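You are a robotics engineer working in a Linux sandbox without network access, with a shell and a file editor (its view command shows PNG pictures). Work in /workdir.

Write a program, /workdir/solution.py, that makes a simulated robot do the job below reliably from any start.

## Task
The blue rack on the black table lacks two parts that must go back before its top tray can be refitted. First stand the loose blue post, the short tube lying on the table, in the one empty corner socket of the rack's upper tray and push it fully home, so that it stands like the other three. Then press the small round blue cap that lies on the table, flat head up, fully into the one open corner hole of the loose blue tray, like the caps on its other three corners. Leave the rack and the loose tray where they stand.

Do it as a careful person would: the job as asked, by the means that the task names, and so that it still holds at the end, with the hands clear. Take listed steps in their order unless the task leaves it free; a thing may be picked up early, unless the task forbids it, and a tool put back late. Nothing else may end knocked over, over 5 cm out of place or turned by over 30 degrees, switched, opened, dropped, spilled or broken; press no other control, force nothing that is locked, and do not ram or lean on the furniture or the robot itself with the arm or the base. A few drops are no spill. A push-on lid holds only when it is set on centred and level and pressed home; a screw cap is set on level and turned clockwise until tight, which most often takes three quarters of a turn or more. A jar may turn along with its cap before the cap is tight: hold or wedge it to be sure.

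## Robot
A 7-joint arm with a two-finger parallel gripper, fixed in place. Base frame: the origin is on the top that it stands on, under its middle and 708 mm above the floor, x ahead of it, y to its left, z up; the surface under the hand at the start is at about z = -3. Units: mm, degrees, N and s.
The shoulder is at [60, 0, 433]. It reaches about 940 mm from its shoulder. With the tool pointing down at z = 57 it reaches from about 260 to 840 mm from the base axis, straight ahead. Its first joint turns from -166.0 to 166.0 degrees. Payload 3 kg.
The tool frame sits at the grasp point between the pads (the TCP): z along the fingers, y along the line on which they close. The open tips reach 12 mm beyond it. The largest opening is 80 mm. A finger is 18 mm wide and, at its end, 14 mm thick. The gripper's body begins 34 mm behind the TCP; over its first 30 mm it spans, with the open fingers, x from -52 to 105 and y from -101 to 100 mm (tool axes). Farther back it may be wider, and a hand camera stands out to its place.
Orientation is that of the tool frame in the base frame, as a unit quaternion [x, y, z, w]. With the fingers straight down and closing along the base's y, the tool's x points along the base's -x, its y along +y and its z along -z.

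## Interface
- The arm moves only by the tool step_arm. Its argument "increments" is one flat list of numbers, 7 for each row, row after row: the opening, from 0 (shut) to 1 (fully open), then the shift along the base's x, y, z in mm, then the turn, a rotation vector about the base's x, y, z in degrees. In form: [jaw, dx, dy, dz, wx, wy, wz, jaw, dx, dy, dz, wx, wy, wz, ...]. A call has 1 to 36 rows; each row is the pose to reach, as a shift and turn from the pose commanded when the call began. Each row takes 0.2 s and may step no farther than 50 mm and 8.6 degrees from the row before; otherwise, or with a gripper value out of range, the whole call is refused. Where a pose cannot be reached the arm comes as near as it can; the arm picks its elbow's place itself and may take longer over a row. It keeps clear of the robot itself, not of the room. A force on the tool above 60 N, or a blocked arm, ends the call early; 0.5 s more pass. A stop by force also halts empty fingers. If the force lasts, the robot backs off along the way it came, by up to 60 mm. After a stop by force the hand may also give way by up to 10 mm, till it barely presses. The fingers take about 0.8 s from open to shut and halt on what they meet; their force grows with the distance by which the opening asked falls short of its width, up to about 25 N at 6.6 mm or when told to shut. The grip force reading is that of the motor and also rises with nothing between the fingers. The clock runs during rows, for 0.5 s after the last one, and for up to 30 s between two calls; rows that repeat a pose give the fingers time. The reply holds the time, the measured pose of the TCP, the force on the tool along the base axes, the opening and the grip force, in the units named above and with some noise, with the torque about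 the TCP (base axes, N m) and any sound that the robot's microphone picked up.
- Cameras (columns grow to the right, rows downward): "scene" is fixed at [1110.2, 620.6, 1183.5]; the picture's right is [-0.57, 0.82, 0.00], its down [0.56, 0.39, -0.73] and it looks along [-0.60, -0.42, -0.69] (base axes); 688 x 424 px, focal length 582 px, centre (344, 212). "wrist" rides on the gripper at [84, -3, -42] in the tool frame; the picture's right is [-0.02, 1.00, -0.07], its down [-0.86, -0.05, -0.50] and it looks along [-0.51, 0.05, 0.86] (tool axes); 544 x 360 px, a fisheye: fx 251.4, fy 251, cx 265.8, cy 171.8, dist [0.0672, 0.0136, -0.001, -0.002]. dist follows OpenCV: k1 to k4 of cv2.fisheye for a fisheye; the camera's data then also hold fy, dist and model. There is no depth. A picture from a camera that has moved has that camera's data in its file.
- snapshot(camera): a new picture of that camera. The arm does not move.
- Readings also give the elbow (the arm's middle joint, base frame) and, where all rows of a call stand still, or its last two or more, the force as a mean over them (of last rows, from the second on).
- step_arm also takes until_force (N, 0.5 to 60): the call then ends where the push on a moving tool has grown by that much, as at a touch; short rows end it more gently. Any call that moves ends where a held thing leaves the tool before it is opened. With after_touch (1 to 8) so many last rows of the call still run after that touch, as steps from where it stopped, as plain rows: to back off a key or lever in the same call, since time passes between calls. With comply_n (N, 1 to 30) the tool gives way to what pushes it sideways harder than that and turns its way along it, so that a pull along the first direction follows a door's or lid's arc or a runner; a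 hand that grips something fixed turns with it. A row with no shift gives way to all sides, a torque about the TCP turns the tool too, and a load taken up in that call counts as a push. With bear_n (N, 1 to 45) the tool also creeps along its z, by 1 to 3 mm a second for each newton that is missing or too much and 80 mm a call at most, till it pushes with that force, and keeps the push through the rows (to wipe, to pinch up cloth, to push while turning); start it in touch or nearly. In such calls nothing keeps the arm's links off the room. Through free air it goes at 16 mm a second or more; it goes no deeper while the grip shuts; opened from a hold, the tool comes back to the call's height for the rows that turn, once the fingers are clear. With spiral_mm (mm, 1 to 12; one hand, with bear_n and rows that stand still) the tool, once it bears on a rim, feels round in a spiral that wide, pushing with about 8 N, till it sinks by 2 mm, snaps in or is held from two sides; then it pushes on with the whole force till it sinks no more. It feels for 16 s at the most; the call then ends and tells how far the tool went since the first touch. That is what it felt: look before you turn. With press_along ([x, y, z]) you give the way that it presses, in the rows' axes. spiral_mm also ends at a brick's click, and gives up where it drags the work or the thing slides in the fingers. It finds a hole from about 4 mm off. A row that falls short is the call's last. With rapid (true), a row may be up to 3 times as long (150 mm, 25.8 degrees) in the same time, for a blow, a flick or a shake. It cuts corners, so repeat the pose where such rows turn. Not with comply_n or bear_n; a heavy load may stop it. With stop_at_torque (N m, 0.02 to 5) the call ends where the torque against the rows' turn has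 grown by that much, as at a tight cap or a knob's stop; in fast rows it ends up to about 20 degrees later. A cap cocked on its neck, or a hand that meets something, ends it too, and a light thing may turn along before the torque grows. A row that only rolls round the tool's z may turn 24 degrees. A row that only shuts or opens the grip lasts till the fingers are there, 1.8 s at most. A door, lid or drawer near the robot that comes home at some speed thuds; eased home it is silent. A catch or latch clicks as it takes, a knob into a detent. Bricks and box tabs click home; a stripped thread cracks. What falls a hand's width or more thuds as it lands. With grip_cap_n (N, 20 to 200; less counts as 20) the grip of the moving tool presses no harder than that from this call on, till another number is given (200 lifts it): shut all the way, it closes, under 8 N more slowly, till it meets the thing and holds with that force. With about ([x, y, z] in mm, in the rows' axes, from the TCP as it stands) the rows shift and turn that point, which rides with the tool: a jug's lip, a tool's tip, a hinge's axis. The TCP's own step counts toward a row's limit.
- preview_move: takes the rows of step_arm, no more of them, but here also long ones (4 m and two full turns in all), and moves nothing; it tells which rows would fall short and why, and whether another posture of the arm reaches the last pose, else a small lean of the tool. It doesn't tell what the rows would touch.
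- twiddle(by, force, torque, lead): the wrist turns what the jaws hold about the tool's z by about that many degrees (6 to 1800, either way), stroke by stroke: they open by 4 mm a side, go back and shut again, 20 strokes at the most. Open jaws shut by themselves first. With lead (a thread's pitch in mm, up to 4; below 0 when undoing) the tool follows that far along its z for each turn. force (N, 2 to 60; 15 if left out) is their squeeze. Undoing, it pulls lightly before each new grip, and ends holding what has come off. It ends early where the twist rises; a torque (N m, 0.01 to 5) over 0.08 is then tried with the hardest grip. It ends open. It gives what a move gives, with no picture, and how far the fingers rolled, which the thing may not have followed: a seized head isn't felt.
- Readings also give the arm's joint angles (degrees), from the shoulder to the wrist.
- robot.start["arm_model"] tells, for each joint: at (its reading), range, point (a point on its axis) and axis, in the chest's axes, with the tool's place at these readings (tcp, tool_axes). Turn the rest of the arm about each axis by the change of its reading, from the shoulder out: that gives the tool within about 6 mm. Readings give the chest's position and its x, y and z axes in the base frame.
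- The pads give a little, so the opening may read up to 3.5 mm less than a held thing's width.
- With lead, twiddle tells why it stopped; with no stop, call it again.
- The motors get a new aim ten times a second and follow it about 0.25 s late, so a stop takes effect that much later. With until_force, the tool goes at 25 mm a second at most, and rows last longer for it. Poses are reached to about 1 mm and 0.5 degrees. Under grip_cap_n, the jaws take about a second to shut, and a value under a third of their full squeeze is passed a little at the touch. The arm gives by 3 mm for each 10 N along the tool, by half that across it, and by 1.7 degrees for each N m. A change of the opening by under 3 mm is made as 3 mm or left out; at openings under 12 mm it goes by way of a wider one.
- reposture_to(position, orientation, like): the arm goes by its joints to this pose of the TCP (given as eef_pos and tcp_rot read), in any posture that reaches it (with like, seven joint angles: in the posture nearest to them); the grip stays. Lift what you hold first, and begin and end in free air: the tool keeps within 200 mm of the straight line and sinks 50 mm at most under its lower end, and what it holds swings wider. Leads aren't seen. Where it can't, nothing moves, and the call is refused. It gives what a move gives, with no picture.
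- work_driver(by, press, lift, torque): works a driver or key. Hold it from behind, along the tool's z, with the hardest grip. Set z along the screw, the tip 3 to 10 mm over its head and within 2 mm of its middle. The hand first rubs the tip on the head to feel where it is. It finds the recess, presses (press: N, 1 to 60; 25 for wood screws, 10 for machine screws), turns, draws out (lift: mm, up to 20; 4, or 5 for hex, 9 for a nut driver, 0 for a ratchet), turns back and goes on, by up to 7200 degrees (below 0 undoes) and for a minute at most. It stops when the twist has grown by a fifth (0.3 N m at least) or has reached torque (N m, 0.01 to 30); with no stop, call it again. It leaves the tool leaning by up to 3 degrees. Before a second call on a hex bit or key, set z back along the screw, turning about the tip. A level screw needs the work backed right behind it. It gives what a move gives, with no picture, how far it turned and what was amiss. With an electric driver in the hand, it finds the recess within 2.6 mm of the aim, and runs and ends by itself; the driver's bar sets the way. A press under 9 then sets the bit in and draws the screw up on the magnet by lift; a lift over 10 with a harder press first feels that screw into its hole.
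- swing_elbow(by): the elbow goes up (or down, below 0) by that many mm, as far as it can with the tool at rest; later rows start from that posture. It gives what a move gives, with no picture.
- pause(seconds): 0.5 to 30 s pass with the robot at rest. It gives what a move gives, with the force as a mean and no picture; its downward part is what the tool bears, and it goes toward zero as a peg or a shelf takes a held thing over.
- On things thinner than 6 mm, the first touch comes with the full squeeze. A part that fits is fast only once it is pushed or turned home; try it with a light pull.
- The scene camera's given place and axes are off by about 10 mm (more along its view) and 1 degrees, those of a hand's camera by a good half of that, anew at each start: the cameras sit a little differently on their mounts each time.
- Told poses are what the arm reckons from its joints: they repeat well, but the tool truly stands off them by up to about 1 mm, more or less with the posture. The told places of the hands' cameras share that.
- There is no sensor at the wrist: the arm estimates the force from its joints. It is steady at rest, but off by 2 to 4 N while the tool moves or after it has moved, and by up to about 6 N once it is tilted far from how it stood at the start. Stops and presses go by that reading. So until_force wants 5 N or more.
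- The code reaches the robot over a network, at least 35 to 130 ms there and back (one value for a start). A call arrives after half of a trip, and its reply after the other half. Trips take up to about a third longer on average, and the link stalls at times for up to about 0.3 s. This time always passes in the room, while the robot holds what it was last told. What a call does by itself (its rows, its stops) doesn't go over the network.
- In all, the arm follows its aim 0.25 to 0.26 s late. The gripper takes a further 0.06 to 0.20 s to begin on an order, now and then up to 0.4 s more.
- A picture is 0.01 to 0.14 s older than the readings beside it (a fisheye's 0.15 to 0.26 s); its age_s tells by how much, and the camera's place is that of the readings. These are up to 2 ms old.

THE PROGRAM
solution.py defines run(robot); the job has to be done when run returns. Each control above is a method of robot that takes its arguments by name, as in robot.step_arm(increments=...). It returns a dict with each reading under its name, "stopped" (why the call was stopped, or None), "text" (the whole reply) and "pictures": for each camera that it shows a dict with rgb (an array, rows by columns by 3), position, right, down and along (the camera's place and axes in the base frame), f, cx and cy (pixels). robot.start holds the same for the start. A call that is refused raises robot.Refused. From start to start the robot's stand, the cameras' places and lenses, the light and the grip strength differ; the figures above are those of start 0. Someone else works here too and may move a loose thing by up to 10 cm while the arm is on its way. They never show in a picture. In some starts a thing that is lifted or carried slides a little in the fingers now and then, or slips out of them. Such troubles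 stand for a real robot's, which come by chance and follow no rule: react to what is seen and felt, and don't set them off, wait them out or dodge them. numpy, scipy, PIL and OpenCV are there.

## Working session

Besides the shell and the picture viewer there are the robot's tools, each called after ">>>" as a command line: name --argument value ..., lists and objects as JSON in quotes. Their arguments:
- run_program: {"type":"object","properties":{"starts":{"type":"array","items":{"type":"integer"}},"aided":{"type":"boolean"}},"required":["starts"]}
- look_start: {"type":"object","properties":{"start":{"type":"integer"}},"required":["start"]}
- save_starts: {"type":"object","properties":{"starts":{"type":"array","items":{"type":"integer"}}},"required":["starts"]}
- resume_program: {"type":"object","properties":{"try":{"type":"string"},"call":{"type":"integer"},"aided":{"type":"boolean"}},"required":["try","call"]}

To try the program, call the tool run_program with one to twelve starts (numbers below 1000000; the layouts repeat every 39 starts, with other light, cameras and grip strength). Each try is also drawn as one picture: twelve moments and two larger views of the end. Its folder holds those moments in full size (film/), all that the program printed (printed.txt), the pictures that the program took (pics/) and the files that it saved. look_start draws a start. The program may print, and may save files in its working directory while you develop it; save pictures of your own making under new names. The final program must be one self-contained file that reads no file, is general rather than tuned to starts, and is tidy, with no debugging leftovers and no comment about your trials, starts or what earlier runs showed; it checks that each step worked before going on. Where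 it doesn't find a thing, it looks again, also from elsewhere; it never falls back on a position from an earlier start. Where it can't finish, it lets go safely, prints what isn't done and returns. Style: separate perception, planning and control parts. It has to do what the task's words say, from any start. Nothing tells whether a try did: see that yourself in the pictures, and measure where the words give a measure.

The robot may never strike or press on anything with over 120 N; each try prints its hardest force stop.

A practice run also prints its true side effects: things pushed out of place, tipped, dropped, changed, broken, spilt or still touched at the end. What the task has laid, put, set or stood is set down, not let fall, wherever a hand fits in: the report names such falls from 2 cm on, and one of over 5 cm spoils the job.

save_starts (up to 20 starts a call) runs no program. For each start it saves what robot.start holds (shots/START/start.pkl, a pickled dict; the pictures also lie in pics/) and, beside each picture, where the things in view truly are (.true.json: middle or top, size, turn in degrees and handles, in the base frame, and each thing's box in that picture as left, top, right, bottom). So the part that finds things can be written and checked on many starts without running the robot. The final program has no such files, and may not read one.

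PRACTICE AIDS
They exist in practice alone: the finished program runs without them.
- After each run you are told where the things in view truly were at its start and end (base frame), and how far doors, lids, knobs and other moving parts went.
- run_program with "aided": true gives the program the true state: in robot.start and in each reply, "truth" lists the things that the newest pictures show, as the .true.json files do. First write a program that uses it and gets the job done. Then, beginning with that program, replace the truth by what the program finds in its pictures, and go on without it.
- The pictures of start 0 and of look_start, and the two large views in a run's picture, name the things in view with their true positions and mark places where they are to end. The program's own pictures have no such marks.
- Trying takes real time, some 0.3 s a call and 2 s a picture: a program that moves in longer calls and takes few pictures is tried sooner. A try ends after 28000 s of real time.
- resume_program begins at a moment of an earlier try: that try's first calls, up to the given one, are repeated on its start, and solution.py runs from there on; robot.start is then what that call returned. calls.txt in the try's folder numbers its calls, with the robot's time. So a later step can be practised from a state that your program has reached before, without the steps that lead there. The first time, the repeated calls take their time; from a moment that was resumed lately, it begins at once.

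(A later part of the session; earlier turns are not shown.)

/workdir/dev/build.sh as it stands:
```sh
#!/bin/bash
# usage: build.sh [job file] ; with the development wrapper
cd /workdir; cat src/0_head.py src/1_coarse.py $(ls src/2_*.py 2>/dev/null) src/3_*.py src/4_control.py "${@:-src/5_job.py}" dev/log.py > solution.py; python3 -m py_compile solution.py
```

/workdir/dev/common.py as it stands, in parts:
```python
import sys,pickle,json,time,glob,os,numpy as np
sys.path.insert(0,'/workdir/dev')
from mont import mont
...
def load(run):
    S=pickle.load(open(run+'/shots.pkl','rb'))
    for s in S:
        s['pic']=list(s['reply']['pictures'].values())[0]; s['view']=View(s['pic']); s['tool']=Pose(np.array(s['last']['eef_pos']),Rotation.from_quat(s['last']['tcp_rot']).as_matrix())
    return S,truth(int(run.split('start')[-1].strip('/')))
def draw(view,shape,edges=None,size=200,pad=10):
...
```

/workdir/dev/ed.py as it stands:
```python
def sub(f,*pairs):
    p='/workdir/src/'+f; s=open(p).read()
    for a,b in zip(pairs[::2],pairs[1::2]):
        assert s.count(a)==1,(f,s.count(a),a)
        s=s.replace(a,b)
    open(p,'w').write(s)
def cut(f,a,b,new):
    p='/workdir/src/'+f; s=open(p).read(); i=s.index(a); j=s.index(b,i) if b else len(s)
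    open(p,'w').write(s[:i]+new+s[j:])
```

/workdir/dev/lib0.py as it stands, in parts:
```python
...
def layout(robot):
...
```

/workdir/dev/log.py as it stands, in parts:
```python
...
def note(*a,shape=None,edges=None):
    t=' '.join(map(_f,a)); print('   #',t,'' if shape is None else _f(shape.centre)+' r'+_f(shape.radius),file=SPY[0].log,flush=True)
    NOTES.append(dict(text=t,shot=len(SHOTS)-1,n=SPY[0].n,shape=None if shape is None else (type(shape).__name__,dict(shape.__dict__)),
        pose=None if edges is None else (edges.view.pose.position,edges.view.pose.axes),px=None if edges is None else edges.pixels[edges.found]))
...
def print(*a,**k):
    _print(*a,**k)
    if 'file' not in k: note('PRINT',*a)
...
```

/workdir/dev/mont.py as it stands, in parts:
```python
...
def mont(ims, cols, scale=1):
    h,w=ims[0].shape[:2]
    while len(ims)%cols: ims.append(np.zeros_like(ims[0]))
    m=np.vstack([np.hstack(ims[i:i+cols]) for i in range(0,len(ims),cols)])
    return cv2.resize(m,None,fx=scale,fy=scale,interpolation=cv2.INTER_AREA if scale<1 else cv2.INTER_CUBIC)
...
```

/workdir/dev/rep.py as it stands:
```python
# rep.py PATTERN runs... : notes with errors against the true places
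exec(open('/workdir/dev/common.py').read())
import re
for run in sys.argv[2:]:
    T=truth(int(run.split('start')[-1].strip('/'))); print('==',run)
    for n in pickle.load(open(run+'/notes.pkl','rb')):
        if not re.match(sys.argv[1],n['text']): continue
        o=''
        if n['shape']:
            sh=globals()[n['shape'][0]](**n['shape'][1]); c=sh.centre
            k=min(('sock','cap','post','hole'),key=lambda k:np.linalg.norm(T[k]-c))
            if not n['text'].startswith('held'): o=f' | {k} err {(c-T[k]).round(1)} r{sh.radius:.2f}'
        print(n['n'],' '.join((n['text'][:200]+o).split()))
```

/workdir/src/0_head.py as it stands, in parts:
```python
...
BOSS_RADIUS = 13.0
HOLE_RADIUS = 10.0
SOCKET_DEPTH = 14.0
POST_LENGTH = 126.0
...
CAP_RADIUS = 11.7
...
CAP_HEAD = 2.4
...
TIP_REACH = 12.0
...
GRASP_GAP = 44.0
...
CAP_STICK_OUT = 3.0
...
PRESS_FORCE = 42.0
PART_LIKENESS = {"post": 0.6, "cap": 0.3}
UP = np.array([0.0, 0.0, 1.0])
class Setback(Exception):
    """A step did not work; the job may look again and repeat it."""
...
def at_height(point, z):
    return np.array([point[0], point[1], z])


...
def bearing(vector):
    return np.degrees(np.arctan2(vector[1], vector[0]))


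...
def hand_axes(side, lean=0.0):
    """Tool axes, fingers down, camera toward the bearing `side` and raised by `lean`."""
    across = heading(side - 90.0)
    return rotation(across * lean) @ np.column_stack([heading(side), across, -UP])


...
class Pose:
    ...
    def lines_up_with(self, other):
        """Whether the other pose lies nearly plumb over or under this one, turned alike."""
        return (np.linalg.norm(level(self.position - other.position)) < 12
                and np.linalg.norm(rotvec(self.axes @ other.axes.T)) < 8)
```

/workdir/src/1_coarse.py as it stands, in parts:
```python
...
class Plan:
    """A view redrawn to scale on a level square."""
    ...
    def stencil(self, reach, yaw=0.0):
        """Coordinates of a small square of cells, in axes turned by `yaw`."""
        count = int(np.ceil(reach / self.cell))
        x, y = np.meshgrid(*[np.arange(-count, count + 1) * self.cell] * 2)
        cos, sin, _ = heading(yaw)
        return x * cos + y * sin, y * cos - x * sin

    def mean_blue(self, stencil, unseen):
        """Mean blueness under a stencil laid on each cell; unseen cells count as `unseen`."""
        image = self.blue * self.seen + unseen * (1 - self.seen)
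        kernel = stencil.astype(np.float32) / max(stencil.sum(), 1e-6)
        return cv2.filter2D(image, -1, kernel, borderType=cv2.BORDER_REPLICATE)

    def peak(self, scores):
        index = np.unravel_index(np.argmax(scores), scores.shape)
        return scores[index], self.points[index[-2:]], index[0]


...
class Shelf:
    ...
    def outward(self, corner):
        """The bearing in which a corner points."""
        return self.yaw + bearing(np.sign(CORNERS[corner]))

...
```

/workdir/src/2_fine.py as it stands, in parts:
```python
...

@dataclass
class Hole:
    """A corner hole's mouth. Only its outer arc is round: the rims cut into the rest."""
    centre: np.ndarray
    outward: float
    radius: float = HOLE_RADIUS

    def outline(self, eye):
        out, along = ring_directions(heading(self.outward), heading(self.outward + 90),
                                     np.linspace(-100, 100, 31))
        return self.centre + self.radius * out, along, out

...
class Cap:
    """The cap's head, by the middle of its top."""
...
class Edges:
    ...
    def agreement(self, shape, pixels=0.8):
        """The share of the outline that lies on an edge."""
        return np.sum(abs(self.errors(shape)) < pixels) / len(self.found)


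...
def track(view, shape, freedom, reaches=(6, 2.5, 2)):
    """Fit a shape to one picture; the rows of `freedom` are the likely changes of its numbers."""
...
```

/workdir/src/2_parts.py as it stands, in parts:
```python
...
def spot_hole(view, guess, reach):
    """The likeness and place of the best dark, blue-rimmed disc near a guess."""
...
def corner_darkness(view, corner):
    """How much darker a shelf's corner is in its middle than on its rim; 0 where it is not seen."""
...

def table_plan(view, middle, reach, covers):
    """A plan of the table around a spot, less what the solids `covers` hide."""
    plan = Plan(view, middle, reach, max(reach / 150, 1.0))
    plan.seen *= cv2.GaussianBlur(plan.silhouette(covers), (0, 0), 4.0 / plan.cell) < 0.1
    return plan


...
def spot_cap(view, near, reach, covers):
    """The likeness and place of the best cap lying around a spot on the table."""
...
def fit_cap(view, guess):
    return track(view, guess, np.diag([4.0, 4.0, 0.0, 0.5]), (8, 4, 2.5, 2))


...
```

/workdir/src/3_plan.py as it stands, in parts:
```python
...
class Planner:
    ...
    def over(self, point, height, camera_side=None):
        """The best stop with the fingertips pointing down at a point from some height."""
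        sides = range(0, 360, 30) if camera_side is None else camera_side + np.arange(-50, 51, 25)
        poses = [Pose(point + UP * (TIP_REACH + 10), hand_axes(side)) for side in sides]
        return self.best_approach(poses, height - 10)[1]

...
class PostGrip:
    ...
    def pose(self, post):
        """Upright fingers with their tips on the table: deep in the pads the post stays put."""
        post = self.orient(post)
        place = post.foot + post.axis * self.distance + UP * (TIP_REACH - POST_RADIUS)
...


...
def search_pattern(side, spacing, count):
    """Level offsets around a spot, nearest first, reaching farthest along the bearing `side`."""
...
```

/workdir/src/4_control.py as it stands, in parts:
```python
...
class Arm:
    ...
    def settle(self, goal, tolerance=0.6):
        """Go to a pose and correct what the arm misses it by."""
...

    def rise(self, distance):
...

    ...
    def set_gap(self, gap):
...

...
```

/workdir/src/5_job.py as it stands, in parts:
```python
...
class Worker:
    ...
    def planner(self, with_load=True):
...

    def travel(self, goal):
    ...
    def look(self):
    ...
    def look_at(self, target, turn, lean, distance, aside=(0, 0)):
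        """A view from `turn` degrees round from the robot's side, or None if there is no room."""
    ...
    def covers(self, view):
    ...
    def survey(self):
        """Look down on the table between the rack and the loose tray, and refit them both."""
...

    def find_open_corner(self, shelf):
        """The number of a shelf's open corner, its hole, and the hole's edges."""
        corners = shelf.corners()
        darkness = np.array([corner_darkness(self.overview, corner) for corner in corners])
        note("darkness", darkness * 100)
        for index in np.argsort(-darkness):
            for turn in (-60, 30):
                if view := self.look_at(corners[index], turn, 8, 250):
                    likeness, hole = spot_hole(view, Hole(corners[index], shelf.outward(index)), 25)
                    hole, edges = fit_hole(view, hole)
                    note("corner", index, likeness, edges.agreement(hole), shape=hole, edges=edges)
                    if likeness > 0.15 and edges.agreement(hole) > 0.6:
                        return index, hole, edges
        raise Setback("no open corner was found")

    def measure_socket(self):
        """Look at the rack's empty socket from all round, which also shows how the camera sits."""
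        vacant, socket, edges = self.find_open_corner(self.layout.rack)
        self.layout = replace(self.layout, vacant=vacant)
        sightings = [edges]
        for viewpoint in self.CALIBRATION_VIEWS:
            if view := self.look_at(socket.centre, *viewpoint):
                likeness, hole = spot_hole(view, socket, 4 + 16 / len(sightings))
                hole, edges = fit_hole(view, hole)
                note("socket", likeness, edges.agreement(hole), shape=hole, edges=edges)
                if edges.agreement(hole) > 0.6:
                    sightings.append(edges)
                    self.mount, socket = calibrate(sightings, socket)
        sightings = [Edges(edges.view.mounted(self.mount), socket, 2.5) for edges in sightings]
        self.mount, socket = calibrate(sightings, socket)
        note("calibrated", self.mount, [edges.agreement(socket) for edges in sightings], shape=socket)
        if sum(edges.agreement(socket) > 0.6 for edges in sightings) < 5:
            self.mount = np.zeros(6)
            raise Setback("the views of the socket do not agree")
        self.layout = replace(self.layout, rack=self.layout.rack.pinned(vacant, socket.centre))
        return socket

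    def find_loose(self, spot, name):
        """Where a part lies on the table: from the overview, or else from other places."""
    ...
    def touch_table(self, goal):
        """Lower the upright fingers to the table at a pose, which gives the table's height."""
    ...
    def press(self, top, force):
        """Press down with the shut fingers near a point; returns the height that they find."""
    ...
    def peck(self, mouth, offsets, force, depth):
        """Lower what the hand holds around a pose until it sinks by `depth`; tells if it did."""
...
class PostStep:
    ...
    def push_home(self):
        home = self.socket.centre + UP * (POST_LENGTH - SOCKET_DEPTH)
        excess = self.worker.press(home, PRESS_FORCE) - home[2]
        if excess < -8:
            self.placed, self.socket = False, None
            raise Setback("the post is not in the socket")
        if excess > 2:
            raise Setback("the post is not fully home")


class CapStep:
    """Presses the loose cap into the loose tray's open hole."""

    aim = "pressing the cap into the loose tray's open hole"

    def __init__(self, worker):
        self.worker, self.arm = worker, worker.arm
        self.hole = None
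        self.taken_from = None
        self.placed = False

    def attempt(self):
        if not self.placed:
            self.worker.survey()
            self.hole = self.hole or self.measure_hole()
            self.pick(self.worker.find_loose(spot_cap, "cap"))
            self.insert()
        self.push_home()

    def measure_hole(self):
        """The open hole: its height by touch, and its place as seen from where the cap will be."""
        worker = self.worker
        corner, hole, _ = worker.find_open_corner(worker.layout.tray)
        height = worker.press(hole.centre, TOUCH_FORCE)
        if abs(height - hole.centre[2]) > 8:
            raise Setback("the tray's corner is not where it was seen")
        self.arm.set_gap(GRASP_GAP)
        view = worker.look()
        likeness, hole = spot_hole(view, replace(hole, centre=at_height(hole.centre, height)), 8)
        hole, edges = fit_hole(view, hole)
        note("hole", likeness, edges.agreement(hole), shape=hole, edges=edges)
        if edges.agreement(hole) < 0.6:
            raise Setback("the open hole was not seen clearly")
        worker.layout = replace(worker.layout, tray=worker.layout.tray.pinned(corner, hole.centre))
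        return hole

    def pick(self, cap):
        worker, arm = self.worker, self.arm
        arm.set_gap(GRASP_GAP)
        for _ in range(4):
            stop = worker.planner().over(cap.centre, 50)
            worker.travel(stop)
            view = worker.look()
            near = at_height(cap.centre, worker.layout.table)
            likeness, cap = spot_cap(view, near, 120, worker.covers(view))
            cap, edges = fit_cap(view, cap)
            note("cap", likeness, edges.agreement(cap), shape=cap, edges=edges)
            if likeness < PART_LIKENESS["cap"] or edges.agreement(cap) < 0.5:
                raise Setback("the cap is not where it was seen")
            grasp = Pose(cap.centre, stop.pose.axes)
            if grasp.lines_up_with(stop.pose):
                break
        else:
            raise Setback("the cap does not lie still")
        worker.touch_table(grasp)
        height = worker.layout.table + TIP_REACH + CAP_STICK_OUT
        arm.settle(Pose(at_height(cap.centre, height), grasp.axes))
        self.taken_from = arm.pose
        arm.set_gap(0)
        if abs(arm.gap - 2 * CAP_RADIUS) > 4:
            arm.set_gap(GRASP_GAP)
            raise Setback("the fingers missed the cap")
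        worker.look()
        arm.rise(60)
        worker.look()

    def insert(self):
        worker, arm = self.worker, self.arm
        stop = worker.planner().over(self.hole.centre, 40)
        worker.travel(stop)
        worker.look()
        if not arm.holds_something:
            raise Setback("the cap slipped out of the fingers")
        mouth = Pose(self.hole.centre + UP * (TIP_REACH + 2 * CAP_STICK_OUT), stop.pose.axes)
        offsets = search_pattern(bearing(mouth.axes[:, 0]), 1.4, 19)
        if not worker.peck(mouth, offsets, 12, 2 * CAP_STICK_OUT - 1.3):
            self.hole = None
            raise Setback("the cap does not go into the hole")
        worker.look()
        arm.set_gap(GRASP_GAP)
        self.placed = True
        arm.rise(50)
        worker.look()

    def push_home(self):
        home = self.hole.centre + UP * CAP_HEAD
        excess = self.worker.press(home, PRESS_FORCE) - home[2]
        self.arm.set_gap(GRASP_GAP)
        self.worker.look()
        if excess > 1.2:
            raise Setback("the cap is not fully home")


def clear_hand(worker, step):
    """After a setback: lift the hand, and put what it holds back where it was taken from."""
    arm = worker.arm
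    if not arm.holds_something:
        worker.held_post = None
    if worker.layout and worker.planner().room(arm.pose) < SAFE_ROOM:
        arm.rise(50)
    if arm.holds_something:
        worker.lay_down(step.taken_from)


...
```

```bash
cd /workdir && cat > /tmp/e.py <<'E'
import sys; sys.path.insert(0,'/workdir/dev')
from ed import *
sub('2_fine.py','''@dataclass
class Post:
''','''@dataclass
class Boss(Hole):
    """The outside of the loose tray's thin corner tube, as seen from over the tray."""
    radius: float = CAP_RADIUS

    edge_strength = staticmethod(Cap.edge_strength)


@dataclass
class Post:
''')
sub('2_parts.py','''def table_plan(''','''def locate_boss(view, guess, reach):
    """The likeness, place and edges of the tray's corner tube near a guess."""
    plan = Plan(view, guess.centre, reach + 32.0, 0.7)
    x, y = plan.stencil(30, guess.outward - 45)
    radius, beyond_rims = np.hypot(x, y), np.maximum(x, y) - 5
    outside = np.minimum(radius - guess.radius, beyond_rims)
    ring = (radius > 8) & (radius < 30)
    likeness = plan.mean_blue(ring & (outside < 0), 0.0) - plan.mean_blue(ring & (outside > 0), 1.0)
    score, centre, _ = plan.peak(likeness)
    return score, *track(view, replace(guess, centre=centre), np.diag([3.0, 3.0, 0.0, 0.2]))


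def table_plan(''')
cut('5_job.py','class CapStep','def clear_hand','''class CapStep:
    """Presses the loose cap into the loose tray's open hole."""

    aim = "pressing the cap into the loose tray's open hole"

    def __init__(self, worker):
        self.worker, self.arm = worker, worker.arm
        self.hole = None
        self.taken_from = None
        self.placed = False

    def attempt(self):
        if not self.placed:
            self.worker.survey()
            self.pick(self.worker.find_loose(spot_cap, "cap"))
            self.hole = self.find_hole()
            self.insert()
        self.push_home()

    def pick(self, cap):
        worker, arm = self.worker, self.arm
        arm.set_gap(GRASP_GAP)
        for _ in range(4):
            stop = worker.planner().over(cap.centre, 50)
            worker.travel(stop)
            view = worker.look()
            near = at_height(cap.centre, worker.layout.table)
            likeness, cap = spot_cap(view, near, 120, worker.covers(view))
            cap, edges = fit_cap(view, cap)
            note("cap", likeness, edges.agreement(cap), shape=cap, edges=edges)
            if likeness < PART_LIKENESS["cap"] or edges.agreement(cap) < 0.5:
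                raise Setback("the cap is not where it was seen")
            grasp = Pose(cap.centre, stop.pose.axes)
            if grasp.lines_up_with(stop.pose):
                break
        else:
            raise Setback("the cap does not lie still")
        worker.touch_table(grasp)
        height = worker.layout.table + TIP_REACH + CAP_STICK_OUT
        arm.settle(Pose(at_height(cap.centre, height), grasp.axes))
        self.taken_from = arm.pose
        arm.set_gap(0)
        if abs(arm.gap - 2 * CAP_RADIUS) > 4:
            arm.set_gap(GRASP_GAP)
            raise Setback("the fingers missed the cap")
        arm.rise(60)

    def inspect(self, guess):
        """Go over a corner of the tray; returns where it is and whether its hole is open."""
        worker = self.worker
        worker.travel(worker.planner().over(guess.centre, 45, guess.outward + 180))
        view = worker.look()
        likeness, boss, edges = locate_boss(view, guess, 30)
        darkness = corner_darkness(view, boss.centre)
        note("hole", likeness, edges.agreement(boss), darkness, shape=boss, edges=edges)
        if likeness < 0.5 or edges.agreement(boss) < 0.4:
            raise Setback("the tray's corner is not where it was seen")
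        return boss, darkness > 0.35

    def find_hole(self):
        tray = self.worker.layout.tray
        for index in self.worker.darkest_corners(tray):
            boss, is_open = self.inspect(Boss(tray.corners()[index], tray.outward(index)))
            if is_open:
                return boss
        raise Setback("no open corner was found")

    def insert(self):
        worker, arm = self.worker, self.arm
        if not arm.holds_something:
            raise Setback("the cap slipped out of the fingers")
        side = bearing(arm.pose.axes[:, 0])
        mouth = Pose(self.hole.centre + UP * (TIP_REACH + 2 * CAP_STICK_OUT), hand_axes(side))
        if not worker.peck(mouth, search_pattern(side, 1.4, 19), 12, 2 * CAP_STICK_OUT - 1.3):
            raise Setback("the cap does not go into the hole")
        arm.set_gap(GRASP_GAP)
        self.placed = True
        arm.rise(45)

    def push_home(self):
        self.hole, is_open = self.inspect(self.hole)
        if not is_open:
            home = self.hole.centre + UP * CAP_HEAD
            excess = self.worker.press(home, PRESS_FORCE) - home[2]
            if excess > 1.2:
                raise Setback("the cap is not fully home")
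            self.hole, is_open = self.inspect(self.hole)
        if is_open:
            self.placed = False
            raise Setback("the cap is not in the hole")


''')
sub('5_job.py','''    def find_open_corner(self, shelf):
        """The number of a shelf's open corner, its hole, and the hole's edges."""
        corners = shelf.corners()
        darkness = np.array([corner_darkness(self.overview, corner) for corner in corners])
        note("darkness", darkness * 100)
        for index in np.argsort(-darkness):
            for turn in (-60, 30):
                if view := self.look_at(corners[index], turn, 8, 250):
                    likeness, hole = spot_hole(view, Hole(corners[index], shelf.outward(index)), 25)
''','''    def darkest_corners(self, shelf):
        """The numbers of a shelf's corners, those first that look open in the overview."""
        note("darkness", [corner_darkness(self.overview, corner) for corner in shelf.corners()])
        return np.argsort([-corner_darkness(self.overview, corner) for corner in shelf.corners()])

    def find_socket(self):
        """The number of the rack's empty corner, its socket, and the socket's edges."""
        rack = self.layout.rack
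        for index in self.darkest_corners(rack):
            guess = Hole(rack.corners()[index], rack.outward(index))
            for turn in (-60, 30):
                if view := self.look_at(guess.centre, turn, 8, 250):
                    likeness, hole = spot_hole(view, guess, 25)
''','''        raise Setback("no open corner was found")

    def measure_socket''','''        raise Setback("no empty socket was found")

    def measure_socket''','self.find_open_corner(self.layout.rack)','self.find_socket()','if excess > 2:','if excess > 3:')
E
python3 /tmp/e.py; cat > dev/t13.py <<'E'
exec(open('/workdir/dev/common.py').read())
ims=[]
for run in sorted(glob.glob('runs/015*')):
    S,T=load(run)
    N=pickle.load(open(run+'/notes.pkl','rb'))
    for n in [n for n in N if n['text'].startswith('hole')]:
        s=S[n['shot']]; v=s['view']; v.pose=Pose(*n['pose'])
        l,b,e=locate_boss(v,Boss(T['hole']+[8,-9,0],T['yaw']+45),30)
        print(run,l.round(2),e.agreement(b).round(2),b.centre-T['hole'],b.radius,corner_darkness(v,b.centre))
        ims.append(draw(v,b,e))
cv2.imwrite('pics/v.png',mont(ims,5))
E
python3 dev/t13.py; dev/build.sh
```

```text
runs/015_start0 0.87 0.94 [0.07 0.6  0.  ] 11.94515602842628 1.5279417
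runs/015_start0 0.87 0.94 [0.06 0.28 0.  ] 11.954113877928275 1.5324845
runs/015_start18 0.88 0.9 [ 0.77 -1.15  0.  ] 12.018755822499816 0.96869993
runs/015_start18 0.88 0.94 [ 0.9  -1.21  0.  ] 12.072039952784767 0.9661503
runs/015_start18 0.89 0.9 [ 1.  -1.7  0. ] 12.11726232027097 0.8665528
runs/015_start21 0.88 0.94 [ 2.89 -2.36  0.  ] 12.11273874108141 1.3723979
runs/015_start21 0.87 0.87 [ 3.35 -2.63  0.  ] 12.043144758884706 1.4070048
runs/015_start21 0.88 0.94 [ 7.59 -4.07  0.  ] 12.0119791776692 1.402175
runs/015_start21 0.88 0.84 [ 8.4  -4.79  0.  ] 12.105006327114058 1.3722634
runs/015_start21 0.88 0.94 [ 9.53 -6.72  0.  ] 11.901054524245913 1.3903131
```

View /workdir/pics/v.png

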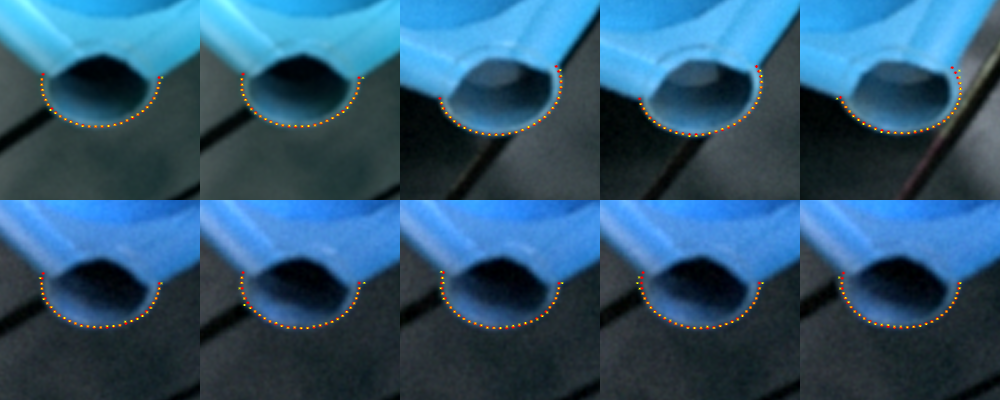

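```bash
cd /workdir && cat > /tmp/e.py <<'E'
import sys; sys.path.insert(0,'/workdir/dev')
from ed import *
sub('2_fine.py','''    radius: float = CAP_RADIUS

    edge_strength''','''    radius: float = TUBE_RADIUS

    edge_strength''')
sub('0_head.py','HOLE_RADIUS = 10.0\n','TUBE_RADIUS = 12.0\nHOLE_RADIUS = 10.0\n')
sub('5_job.py','darkness > 0.35','darkness > 0.6')
E
python3 /tmp/e.py; dev/build.sh
```

```text
(no output)
```

>>> run_program --starts '[1,2,3,4,5,6,7,8]' --aided true

```text
start 1: the program ran to its end; ended at 166 s after 106 calls; force stops 1, the hardest at 60 N; side effects: none; picture: runs/016_start1/film.png
truly, at the start (base frame, mm): blue middle tray middle [221.0, -527.0, 200.0], turned 172.0 degrees; blue top tray middle [411.0, 70.0, 32.0], turned -179.0 degrees; blue post middle [146.0, -365.0, 284.0], turned 172.0 degrees; blue post middle [340.0, -392.0, 116.0], turned 172.0 degrees; long black post middle [40.0, -390.0, 486.0], turned -175.0 degrees; blue post middle [146.0, -365.0, 116.0], turned 172.0 degrees; blue corner cap middle [416.0, -220.0, 2.0], turned -179.0 degrees; blue corner cap middle [512.0, -78.0, 64.0], turned -179.0 degrees; blue post middle [297.0, -689.0, 284.0], turned 172.0 degrees; blue post middle [296.0, -189.0, 7.0], turned -179.0 degrees
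truly, at the end (base frame, mm): blue middle tray middle [222.0, -527.0, 200.0], turned 172.0 degrees; blue top tray middle [411.0, 68.0, 32.0], turned -178.0 degrees; blue corner cap middle [319.0, -86.0, 64.0], turned -2.0 degrees; blue corner cap middle [515.0, -78.0, 64.0], turned -178.0 degrees; blue corner cap middle [307.0, 214.0, 64.0], turned -178.0 degrees; blue post middle [341.0, -393.0, 116.0], turned 172.0 degrees; blue post middle [147.0, -364.0, 116.0], turned 172.0 degrees; blue post middle [341.0, -393.0, 284.0], turned -7.0 degrees; blue post middle [147.0, -364.0, 284.0], turned 172.0 degrees; blue corner cap middle [502.0, 222.0, 64.0], turned -178.0 degrees; lid middle [117.0, 285.0, 55.0], turned -179.0 degrees; parts box middle [117.0, 285.0, 27.0], turned -179.0 degrees; rubber mallet middle [298.0, 420.0, 25.0], turned -63.0 degrees; short black post middle [51.0, -440.0, 169.0], turned -179.0 degrees
The post and the cap are home.

start 2: the program ran to its end; ended at 156 s after 95 calls; force stops 1, the hardest at 60 N; side effects: none; picture: runs/016_start2/film.png
truly, at the start (base frame, mm): blue middle tray middle [580.0, -268.0, 199.0], turned -149.0 degrees; blue top tray middle [354.0, 317.0, 31.0], turned -140.0 degrees; blue post middle [419.0, -189.0, 283.0], turned -149.0 degrees; blue post middle [588.0, -89.0, 115.0], turned -149.0 degrees; blue corner cap middle [526.0, 264.0, 63.0], turned -140.0 degrees; long black post middle [352.0, -275.0, 485.0], turned -137.0 degrees; blue corner cap middle [540.0, 93.0, 1.0], turned -140.0 degrees; blue post middle [426.0, 42.0, 6.0], turned -140.0 degrees; blue post middle [419.0, -189.0, 115.0], turned -149.0 degrees
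truly, at the end (base frame, mm): blue middle tray middle [580.0, -268.0, 199.0], turned -150.0 degrees; blue top tray middle [356.0, 319.0, 31.0], turned -140.0 degrees; blue corner cap middle [379.0, 141.0, 63.0], turned 177.0 degrees; blue corner cap middle [528.0, 269.0, 63.0], turned -140.0 degrees; blue post middle [588.0, -89.0, 115.0], turned -150.0 degrees; blue post middle [419.0, -189.0, 115.0], turned -149.0 degrees; blue post middle [589.0, -89.0, 283.0], turned 30.0 degrees; blue post middle [420.0, -188.0, 283.0], turned -150.0 degrees; blue corner cap middle [333.0, 497.0, 63.0], turned -140.0 degrees; short black post middle [352.0, -275.0, 168.0], turned -137.0 degrees; lid middle [-6.0, 300.0, 53.0], turned -142.0 degrees; parts box middle [-6.0, 300.0, 25.0], turned -142.0 degrees
The post and the cap are home.

start 3: the program ran to its end; ended at 180 s after 114 calls; force stops 1, the hardest at 60 N; side effects: none; picture: runs/016_start3/film.png
truly, at the start (base frame, mm): blue middle tray middle [475.0, -91.0, 197.0], turned -143.0 degrees; blue top tray middle [186.0, 466.0, 29.0], turned -134.0 degrees; blue corner cap middle [362.0, 432.0, 61.0], turned -134.0 degrees; blue corner cap middle [147.0, 640.0, 61.0], turned -134.0 degrees; blue corner cap middle [10.0, 499.0, 61.0], turned -134.0 degrees
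truly, at the end (base frame, mm): blue middle tray middle [475.0, -91.0, 197.0], turned -143.0 degrees; blue top tray middle [185.0, 468.0, 29.0], turned -134.0 degrees; blue corner cap middle [223.0, 293.0, 61.0], turned -33.0 degrees; blue corner cap middle [361.0, 433.0, 61.0], turned -134.0 degrees; blue corner cap middle [9.0, 503.0, 61.0], turned -134.0 degrees; blue post middle [464.0, 88.0, 113.0], turned -143.0 degrees; blue post middle [464.0, 88.0, 281.0], turned -14.0 degrees; blue corner cap middle [146.0, 643.0, 61.0], turned -134.0 degrees; blue post middle [307.0, -29.0, 281.0], turned -143.0 degrees; lid middle [-170.0, 401.0, 51.0], turned -104.0 degrees; short black post middle [250.0, -123.0, 166.0], turned -130.0 degrees; parts box middle [-170.0, 401.0, 23.0], turned -104.0 degrees
Setback in pressing the cap into the loose tray's open hole: the arm met something (the held thing left the tool; the commanded pose is now the measured one).
The post and the cap are home.

start 4: the program ran to its end; ended at 152 s after 93 calls; force stops 0; side effects: none; picture: runs/016_start4/film.png
truly, at the start (base frame, mm): blue middle tray middle [516.0, -214.0, 197.0], turned -148.0 degrees; blue top tray middle [280.0, 367.0, 29.0], turned -139.0 degrees; blue post middle [354.0, -138.0, 281.0], turned -148.0 degrees; blue post middle [521.0, -35.0, 113.0], turned -148.0 degrees; long black post middle [289.0, -225.0, 483.0], turned -136.0 degrees; blue post middle [678.0, -290.0, 281.0], turned -148.0 degrees; blue post middle [354.0, -138.0, 113.0], turned -148.0 degrees; blue corner cap middle [469.0, 147.0, -1.0], turned -139.0 degrees
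truly, at the end (base frame, mm): blue middle tray middle [516.0, -214.0, 197.0], turned -148.0 degrees; blue top tray middle [280.0, 369.0, 29.0], turned -139.0 degrees; blue corner cap middle [304.0, 191.0, 61.0], turned 179.0 degrees; blue corner cap middle [452.0, 319.0, 61.0], turned -139.0 degrees; blue post middle [521.0, -35.0, 113.0], turned -148.0 degrees; blue corner cap middle [108.0, 418.0, 61.0], turned -139.0 degrees; blue post middle [354.0, -138.0, 113.0], turned -148.0 degrees; blue post middle [521.0, -35.0, 281.0], turned -58.0 degrees; blue post middle [354.0, -138.0, 281.0], turned -148.0 degrees; blue corner cap middle [256.0, 546.0, 61.0], turned -139.0 degrees; short black post middle [289.0, -225.0, 166.0], turned -136.0 degrees; rubber mallet middle [-35.0, 546.0, 21.0], turned -53.0 degrees; lid middle [-88.0, 355.0, 51.0], turned -145.0 degrees; parts box middle [-88.0, 355.0, 23.0], turned -145.0 degrees
The post and the cap are home.

start 5: the program ran to its end; ended at 165 s after 102 calls; force stops 1, the hardest at 60 N; side effects: none; picture: runs/016_start5/film.png
truly, at the start (base frame, mm): blue middle tray middle [545.0, -171.0, 197.0], turned -143.0 degrees; blue top tray middle [253.0, 384.0, 29.0], turned -134.0 degrees; blue post middle [376.0, -111.0, 281.0], turned -143.0 degrees; blue post middle [532.0, 8.0, 113.0], turned -143.0 degrees; blue post middle [713.0, -231.0, 281.0], turned -143.0 degrees; long black post middle [320.0, -204.0, 483.0], turned -130.0 degrees; blue post middle [376.0, -111.0, 113.0], turned -143.0 degrees; blue post middle [557.0, -350.0, 281.0], turned -143.0 degrees; short black post middle [320.0, -204.0, 166.0], turned -130.0 degrees; long black post middle [546.0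, -395.0, 483.0], turned -130.0 degrees; black middle tray middle [383.0, -359.0, 307.0], turned -130.0 degrees; blue post middle [713.0, -231.0, 113.0], turned -143.0 degrees; blue bottom tray middle [545.0, -171.0, 29.0], turned -143.0 degrees; blue post middle [557.0, -350.0, 113.0], turned -143.0 degrees; short black post middle [546.0, -395.0, 166.0], turned -130.0 degrees; black top tray middle [383.0, -359.0, 659.0], turned -130.0 degrees
truly, at the end (base frame, mm): blue middle tray middle [545.0, -171.0, 197.0], turned -143.0 degrees; blue top tray middle [255.0, 385.0, 29.0], turned -133.0 degrees; blue corner cap middle [297.0, 211.0, 62.0], turned 158.0 degrees; blue corner cap middle [432.0, 354.0, 62.0], turned -133.0 degrees; blue post middle [534.0, 8.0, 113.0], turned -143.0 degrees; blue corner cap middle [79.0, 417.0, 62.0], turned -133.0 degrees; blue post middle [377.0, -109.0, 113.0], turned -143.0 degrees; blue post middle [534.0, 8.0, 281.0], turned 37.0 degrees; blue post middle [377.0, -109.0, 281.0], turned -143.0 degrees; blue corner cap middle [213.0, 560.0, 62.0], turned -133.0 degrees; short black post middle [320.0, -204.0, 166.0], turned -130.0 degrees; rubber mallet middle [-52.0, 549.0, 22.0], turned -45.0 degrees; lid middle [-118.0, 330.0, 50.0], turned -106.0 degrees; parts box middle [-118.0, 330.0, 23.0], turned -106.0 degrees
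The post and the cap are home.

start 6: the program ran to its end; ended at 152 s after 95 calls; force stops 0; side effects: none; picture: runs/016_start6/film.png
truly, at the start (base frame, mm): blue middle tray middle [531.0, -214.0, 202.0], turned -148.0 degrees; blue top tray middle [292.0, 365.0, 34.0], turned -139.0 degrees; blue corner cap middle [267.0, 543.0, 66.0], turned -139.0 degrees; blue corner cap middle [119.0, 414.0, 66.0], turned -139.0 degrees; blue corner cap middle [464.0, 317.0, 66.0], turned -139.0 degrees
truly, at the end (base frame, mm): blue middle tray middle [531.0, -214.0, 202.0], turned -148.0 degrees; blue top tray middle [292.0, 369.0, 34.0], turned -139.0 degrees; blue corner cap middle [317.0, 191.0, 66.0], turned 177.0 degrees; blue corner cap middle [465.0, 320.0, 66.0], turned -139.0 degrees; blue post middle [536.0, -35.0, 118.0], turned -148.0 degrees; blue corner cap middle [120.0, 418.0, 66.0], turned -139.0 degrees; blue post middle [369.0, -138.0, 118.0], turned -148.0 degrees; blue post middle [536.0, -35.0, 286.0], turned -11.0 degrees; blue post middle [369.0, -138.0, 286.0], turned -148.0 degrees; blue corner cap middle [268.0, 546.0, 66.0], turned -139.0 degrees; rubber mallet middle [-15.0, 535.0, 27.0], turned -49.0 degrees; short black post middle [304.0, -227.0, 171.0], turned -135.0 degrees; lid middle [-70.0, 344.0, 55.0], turned -145.0 degrees; parts box middle [-70.0, 344.0, 28.0], turned -145.0 degrees
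The post and the cap are home.

start 7: the program ran to its end; ended at 218 s after 168 calls; force stops 5, the hardest at 93 N; side effects: blue tray1 tipped; blue post5 is still touched; picture: runs/016_start7/film.png
truly, at the start (base frame, mm): blue middle tray middle [513.0, -278.0, 199.0], turned -150.0 degrees; blue top tray middle [296.0, 310.0, 31.0], turned -141.0 degrees; blue post middle [354.0, -197.0, 283.0], turned -150.0 degrees; blue post middle [524.0, -99.0, 115.0], turned -150.0 degrees; long black post middle [286.0, -282.0, 485.0], turned -137.0 degrees; blue post middle [354.0, -197.0, 115.0], turned -150.0 degrees; short black post middle [286.0, -282.0, 168.0], turned -137.0 degrees; blue post middle [673.0, -359.0, 283.0], turned -150.0 degrees; blue post middle [364.0, 34.0, 6.0], turned -141.0 degrees; blue corner cap middle [478.0, 84.0, 2.0], turned -141.0 degrees; black middle tray middle [330.0, -443.0, 309.0], turned -137.0 degrees; blue post middle [503.0, -457.0, 283.0], turned -150.0 degrees; blue corner cap middle [466.0, 255.0, 64.0], turned -141.0 degrees
truly, at the end (base frame, mm): blue middle tray middle [731.0, 115.0, 156.0], turned 73.0 degrees; blue top tray middle [296.0, 310.0, 31.0], turned -141.0 degrees; blue post middle [613.0, 55.0, 300.0], turned -102.0 degrees; blue post middle [776.0, 7.0, 314.0], turned 73.0 degrees; blue post middle [673.0, 243.0, 295.0], turned 73.0 degrees; blue post middle [834.0, 194.0, 304.0], turned 73.0 degrees; blue post middle [628.0, 36.0, 8.0], turned 73.0 degrees; blue corner cap middle [478.0, 84.0, 2.0], turned -141.0 degrees; blue bottom tray middle [892.0, 66.0, 163.0], turned 73.0 degrees; blue corner cap middle [466.0, 255.0, 64.0], turned -141.0 degrees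; blue post middle [789.0, -13.0, 15.0], turned 73.0 degrees; blue post middle [685.0, 223.0, -5.0], turned 73.0 degrees
Setback in standing the post in the rack's empty socket: the post does not go into the socket.
Setback in standing the post in the rack's empty socket: the arm met something (the force on the tool passed its limit at 93 N (the readings are from after the stop); the commanded pose is now the measured one).
Setback in standing the post in the rack's empty socket: the arm met something (the force on the tool passed its limit at 84 N (the readings are from after the stop); the commanded pose is now the measured one).
Setback in standing the post in the rack's empty socket: the arm met something (the force on the tool passed its limit at 73 N (the readings are from after the stop); the commanded pose is now the measured one).
Setback in standing the post in the rack's empty socket: the arm met something (the force on the tool passed its limit at 76 N (the readings are from after the stop); the commanded pose is now the measured one).
Setback in standing the post in the rack's empty socket: the arm met something (the force on the tool passed its limit at 74 N (the readings are from after the stop); the commanded pose is now the measured one).
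Not done: standing the post in the rack's empty socket.
Not done: pressing the cap into the loose tray's open hole.

start 8: the program ran to its end; ended at 157 s after 94 calls; force stops 0; side effects: none; picture: runs/016_start8/film.png
truly, at the start (base frame, mm): blue middle tray middle [507.0, -163.0, 198.0], turned -147.0 degrees; blue top tray middle [259.0, 412.0, 30.0], turned -138.0 degrees; blue post middle [343.0, -90.0, 282.0], turned -147.0 degrees; long black post middle [280.0, -179.0, 484.0], turned -134.0 degrees; blue post middle [506.0, -342.0, 282.0], turned -147.0 degrees; black middle tray middle [332.0, -338.0, 308.0], turned -134.0 degrees; short black post middle [280.0, -179.0, 167.0], turned -134.0 degrees; blue post middle [671.0, -236.0, 282.0], turned -147.0 degrees; long black post middle [492.0, -387.0, 484.0], turned -134.0 degrees; blue post middle [343.0, -90.0, 114.0], turned -147.0 degrees; blue post middle [508.0, 16.0, 114.0], turned -147.0 degrees; long black post middle [173.0, -289.0, 484.0], turned -134.0 degrees; short black post middle [492.0, -387.0, 167.0], turned -134.0 degrees; blue post middle [506.0, -342.0, 114.0], turned -147.0 degrees; blue bottom tray middle [507.0, -163.0, 30.0], turned -147.0 degrees; black top tray middle [332.0, -338.0, 660.0], turned -134.0 degrees
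truly, at the end (base frame, mm): blue middle tray middle [507.0, -163.0, 198.0], turned -147.0 degrees; blue top tray middle [258.0, 411.0, 30.0], turned -138.0 degrees; blue corner cap middle [285.0, 234.0, 62.0], turned 179.0 degrees; blue corner cap middle [431.0, 365.0, 62.0], turned -138.0 degrees; blue post middle [508.0, 16.0, 114.0], turned -147.0 degrees; blue corner cap middle [85.0, 458.0, 62.0], turned -138.0 degrees; blue post middle [508.0, 16.0, 281.0], turned -10.0 degrees; blue post middle [344.0, -90.0, 282.0], turned -147.0 degrees; blue corner cap middle [231.0, 588.0, 62.0], turned -138.0 degrees; short black post middle [280.0, -179.0, 167.0], turned -134.0 degrees; rubber mallet middle [-43.0, 616.0, 22.0], turned -50.0 degrees; lid middle [-114.0, 387.0, 51.0], turned -120.0 degrees; parts box middle [-114.0, 387.0, 24.0], turned -120.0 degrees
The post and the cap are home.
```

```bash
cd /workdir && python3 dev/rep.py 'calib|gauge|held|peck|PRINT|post' runs/016_start7 | cut -c1-170; grep -n "" runs/016_start7/log.txt | sed -n '/does not go/,$p' | cut -d: -f2- | cut -c1-250 | head -30
```

```text
== runs/016_start7
28 calibrated [-3.91 4.43 3.5 -0.26 -0.21 -0.21] [0.94 1.00 0.94 0.90 0.77 0.94 1.00] | sock err [-0.3 -0. 2.1] r10.18
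33 post 0.93 0.77 PostGrip(headward=([-0.62, 0.79, 0. ]), distance=70.0, skew=0) | post err [-7.2 9.9 0.8] r10.04
39 held 0.89 HeldPost(foot=([68.41, -0.43, 1.87]), axis=([-1., -0., -0.]), radius=(9.9), shown=52.0)
39 gauge [0.45 0.24]
48 held 0.81 HeldPost(foot=([67.9 , 0.35, 2.33]), axis=([-1., 0., -0.]), radius=(9.9), shown=52.0)
51 held 0.81 HeldPost(foot=([68.1 , 0.5 , 2.34]), axis=([-1., -0., 0.]), radius=(9.9), shown=52.0)
55 peck [-0. 0. 0.] 1.19 [-0.30 5.30 4.00]
59 held 0.75 HeldPost(foot=([68.1 , 0.36, 2.23]), axis=([-1., 0., -0.]), radius=(9.9), shown=52.0)
61 peck [-0. 0. 0.] 1.09 [-0.10 5.20 2.70]
64 peck [ 0.69 -1.22 0. ] 1.09 [-0.30 4.70 2.40]
67 peck [-0.69 1.22 0. ] 0.79 [-0.30 3.90 3.30]
70 peck [-0.71 -1.21 0. ] 0.99 [0.00 4.80 2.80]
73 peck [ 1.4 -0. -0. ] 0.99 [0.60 5.80 3.40]
78 peck [-1.4 0. 0. ] 0.69 [-0.90 4.20 2.90]
81 peck [0.71 1.21 0. ] 0.79 [-0.30 5.10 2.00]
85 held 0.81 HeldPost(foot=([62.75, 0.42, 2.76]), axis=([-1. , -0. , -0.01]), radius=(9.9), shown=52.0)
87 peck [-0. 0. 0.] -4.33 [-0.90 3.60 1.20]
92 peck [ 0.69 -1.22 0. ] -4.43 [0.10 5.90 1.70]
96 peck [-0.69 1.22 0. ] -4.43 [-0.20 4.10 2.50]
100 peck [-0.71 -1.21 0. ] -4.43 [-0.80 5.60 2.80]
103 peck [ 1.4 -0. -0. ] -4.33 [-1.30 4.60 2.40]
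106 peck [-1.4 0. 0. ] -4.43 [0.40 5.70 1.80]
109 peck [0.71 1.21 0. ] -4.33 [0.30 4.30 1.40]
112 peck [-0.02 -2.43 0. ] -4.53 [-0.30 5.10 0.60]
115 peck [ 2.1 -1.22 -0. ] -4.43 [-0.60 4.20 1.00]
119 peck [-2.1 1.22 0. ] -4.43 [-0.10 3.60 2.60]
124 peck [0.02 2.43 0. ] -4.43 [-0.10 3.50 2.90]
129 peck [ 1.39 -2.43 0. ] -4.53 [-0.20 5.00 2.60]
133 peck [-1.39 2.43 0. ] -4.43 [-1.30 3.30 3.20]
137 peck [-2.12 -1.21 0. ] -4.33 [-0.90 4.20 2.50]
141 peck [2.12 1.21 0. ] -4.43 [-0.70 4.40 3.90]
146 peck [-1.42 -2.42 0. ] -4.43 [0.60 4.70 1.10]
149 peck [ 2.81 -0.01 -0. ] -4.53 [0.30 4.80 0.90]
152 peck [-2.81 0.01 0. ] -4.13 [0.30 4.00 1.50]
155 peck [1.42 2.42 0. ] -4.33 [-0.20 4.60 0.30]
156 PRINT Setback in standing the post in the rack's empty socket: the post does not go into the socket.
160 PRINT Setback in standing the post in the rack's empty socket: the arm met something (the force on the tool passed its limit at 93 N (the readings are from after the 
162 PRINT Setback in standing the post in the rack's empty socket: the arm met something (the force on the tool passed its limit at 84 N (the readings are from after the 
164 PRINT Setback in standing the post in the rack's empty socket: the arm met something (the force on the tool passed its limit at 73 N (the readings are from after the 
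166 PRINT Setback in standing the post in the rack's empty socket: the arm met something (the force on the tool passed its limit at 76 N (the readings are from after the 
168 PRINT Setback in standing the post in the rack's empty socket: the arm met something (the force on the tool passed its limit at 74 N (the readings are from after the 
168 PRINT Not done: standing the post in the rack's empty socket.
168 PRINT Not done: pressing the cap into the loose tray's open hole.
   # PRINT Setback in standing the post in the rack's empty socket: the post does not go into the socket. 
157 step_ 206.7 [524.5, -94.7, 352.9] F [-0.3, 4.2, -0.6] g 18.0 q [96, 30, -86, 151, -95, 54, -201] {'d': [0.0, 0.0, 50.0]} 
158 repos 209.9 [579.7, 28.1, 548.0] F [0.8, 2.0, -1.2] g 19.2 q [55, -21, -34, 128, -64, 69, -178] {'like': [58, -22, -37, 128, -65, 70, -177]} 
   # REFUSED reposture_to it found no way there; nothing moved {'position': [352.0, 49.0, 80.0], 'like': [10.0, 32.0, -11.0, 142.0, -137.0, -9.0, 9.0]} 
160 repos 213.1 [624.5, 63.6, 360.0] F [-3.0, 0.6, 12.7] g 18.5 q [30, 2, -21, 136, -99, 32, -87] {'like': [32, 5, -22, 135, -100, 30, -84]} the force on the tool passed its limit at 93 N (the readings are from after heard: pop
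   # PRINT Setback in standing the post in the rack's empty socket: the arm met something (the force on the tool passed its limit at 93 N (the readings are from after the stop); the commanded pose is now the measured one). 
   # REFUSED reposture_to it found no way there; nothing moved {'position': [352.0, 49.0, 80.0], 'like': [10.0, 32.0, -11.0, 142.0, -138.0, -9.0, 11.0]} 
162 repos 214.3 [620.4, 59.2, 355.7] F [-2.7, 0.9, 9.7] g 19.2 q [30, 2, -21, 136, -100, 31, -82] {'like': [20, 17, -16, 139, -118, 11, -38]} the force on the tool passed its limit at 84 N (the readings are from after
   # PRINT Setback in standing the post in the rack's empty socket: the arm met something (the force on the tool passed its limit at 84 N (the readings are from after the stop); the commanded pose is now the measured one). 
   # REFUSED reposture_to it found no way there; nothing moved {'position': [352.0, 49.0, 80.0], 'like': [10.0, 32.0, -11.0, 142.0, -138.0, -9.0, 11.0]} 
164 repos 215.6 [616.5, 57.9, 352.0] F [-1.6, -0.3, 9.5] g 19.2 q [29, 1, -20, 137, -100, 30, -79] {'like': [20, 17, -16, 139, -119, 11, -35]} the force on the tool passed its limit at 73 N (the readings are from after
   # PRINT Setback in standing the post in the rack's empty socket: the arm met something (the force on the tool passed its limit at 73 N (the readings are from after the stop); the commanded pose is now the measured one). 
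   # REFUSED reposture_to it found no way there; nothing moved {'position': [352.0, 49.0, 80.0], 'like': [10.0, 32.0, -11.0, 142.0, -138.0, -9.0, 11.0]} 
166 repos 216.8 [614.3, 54.9, 345.2] F [-0.9, 0.5, 1.5] g 19.2 q [29, 2, -20, 137, -101, 29, -76] {'like': [20, 17, -16, 140, -119, 11, -34]} the force on the tool passed its limit at 76 N (the readings are from after
   # PRINT Setback in standing the post in the rack's empty socket: the arm met something (the force on the tool passed its limit at 76 N (the readings are from after the stop); the commanded pose is now the measured one). 
   # REFUSED reposture_to it found no way there; nothing moved {'position': [352.0, 49.0, 80.0], 'like': [10.0, 32.0, -11.0, 142.0, -138.0, -9.0, 11.0]} 
168 repos 218.3 [591.0, 60.3, 295.1] F [-1.5, 1.2, 7.1] g 19.2 q [27, 6, -21, 139, -103, 21, -65] {'like': [19, 17, -16, 140, -119, 10, -32]} the force on the tool passed its limit at 74 N (the readings are from after
   # PRINT Setback in standing the post in the rack's empty socket: the arm met something (the force on the tool passed its limit at 74 N (the readings are from after the stop); the commanded pose is now the measured one). 
   # PRINT Not done: standing the post in the rack's empty socket. 
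   # PRINT Not done: pressing the cap into the loose tray's open hole. 
```

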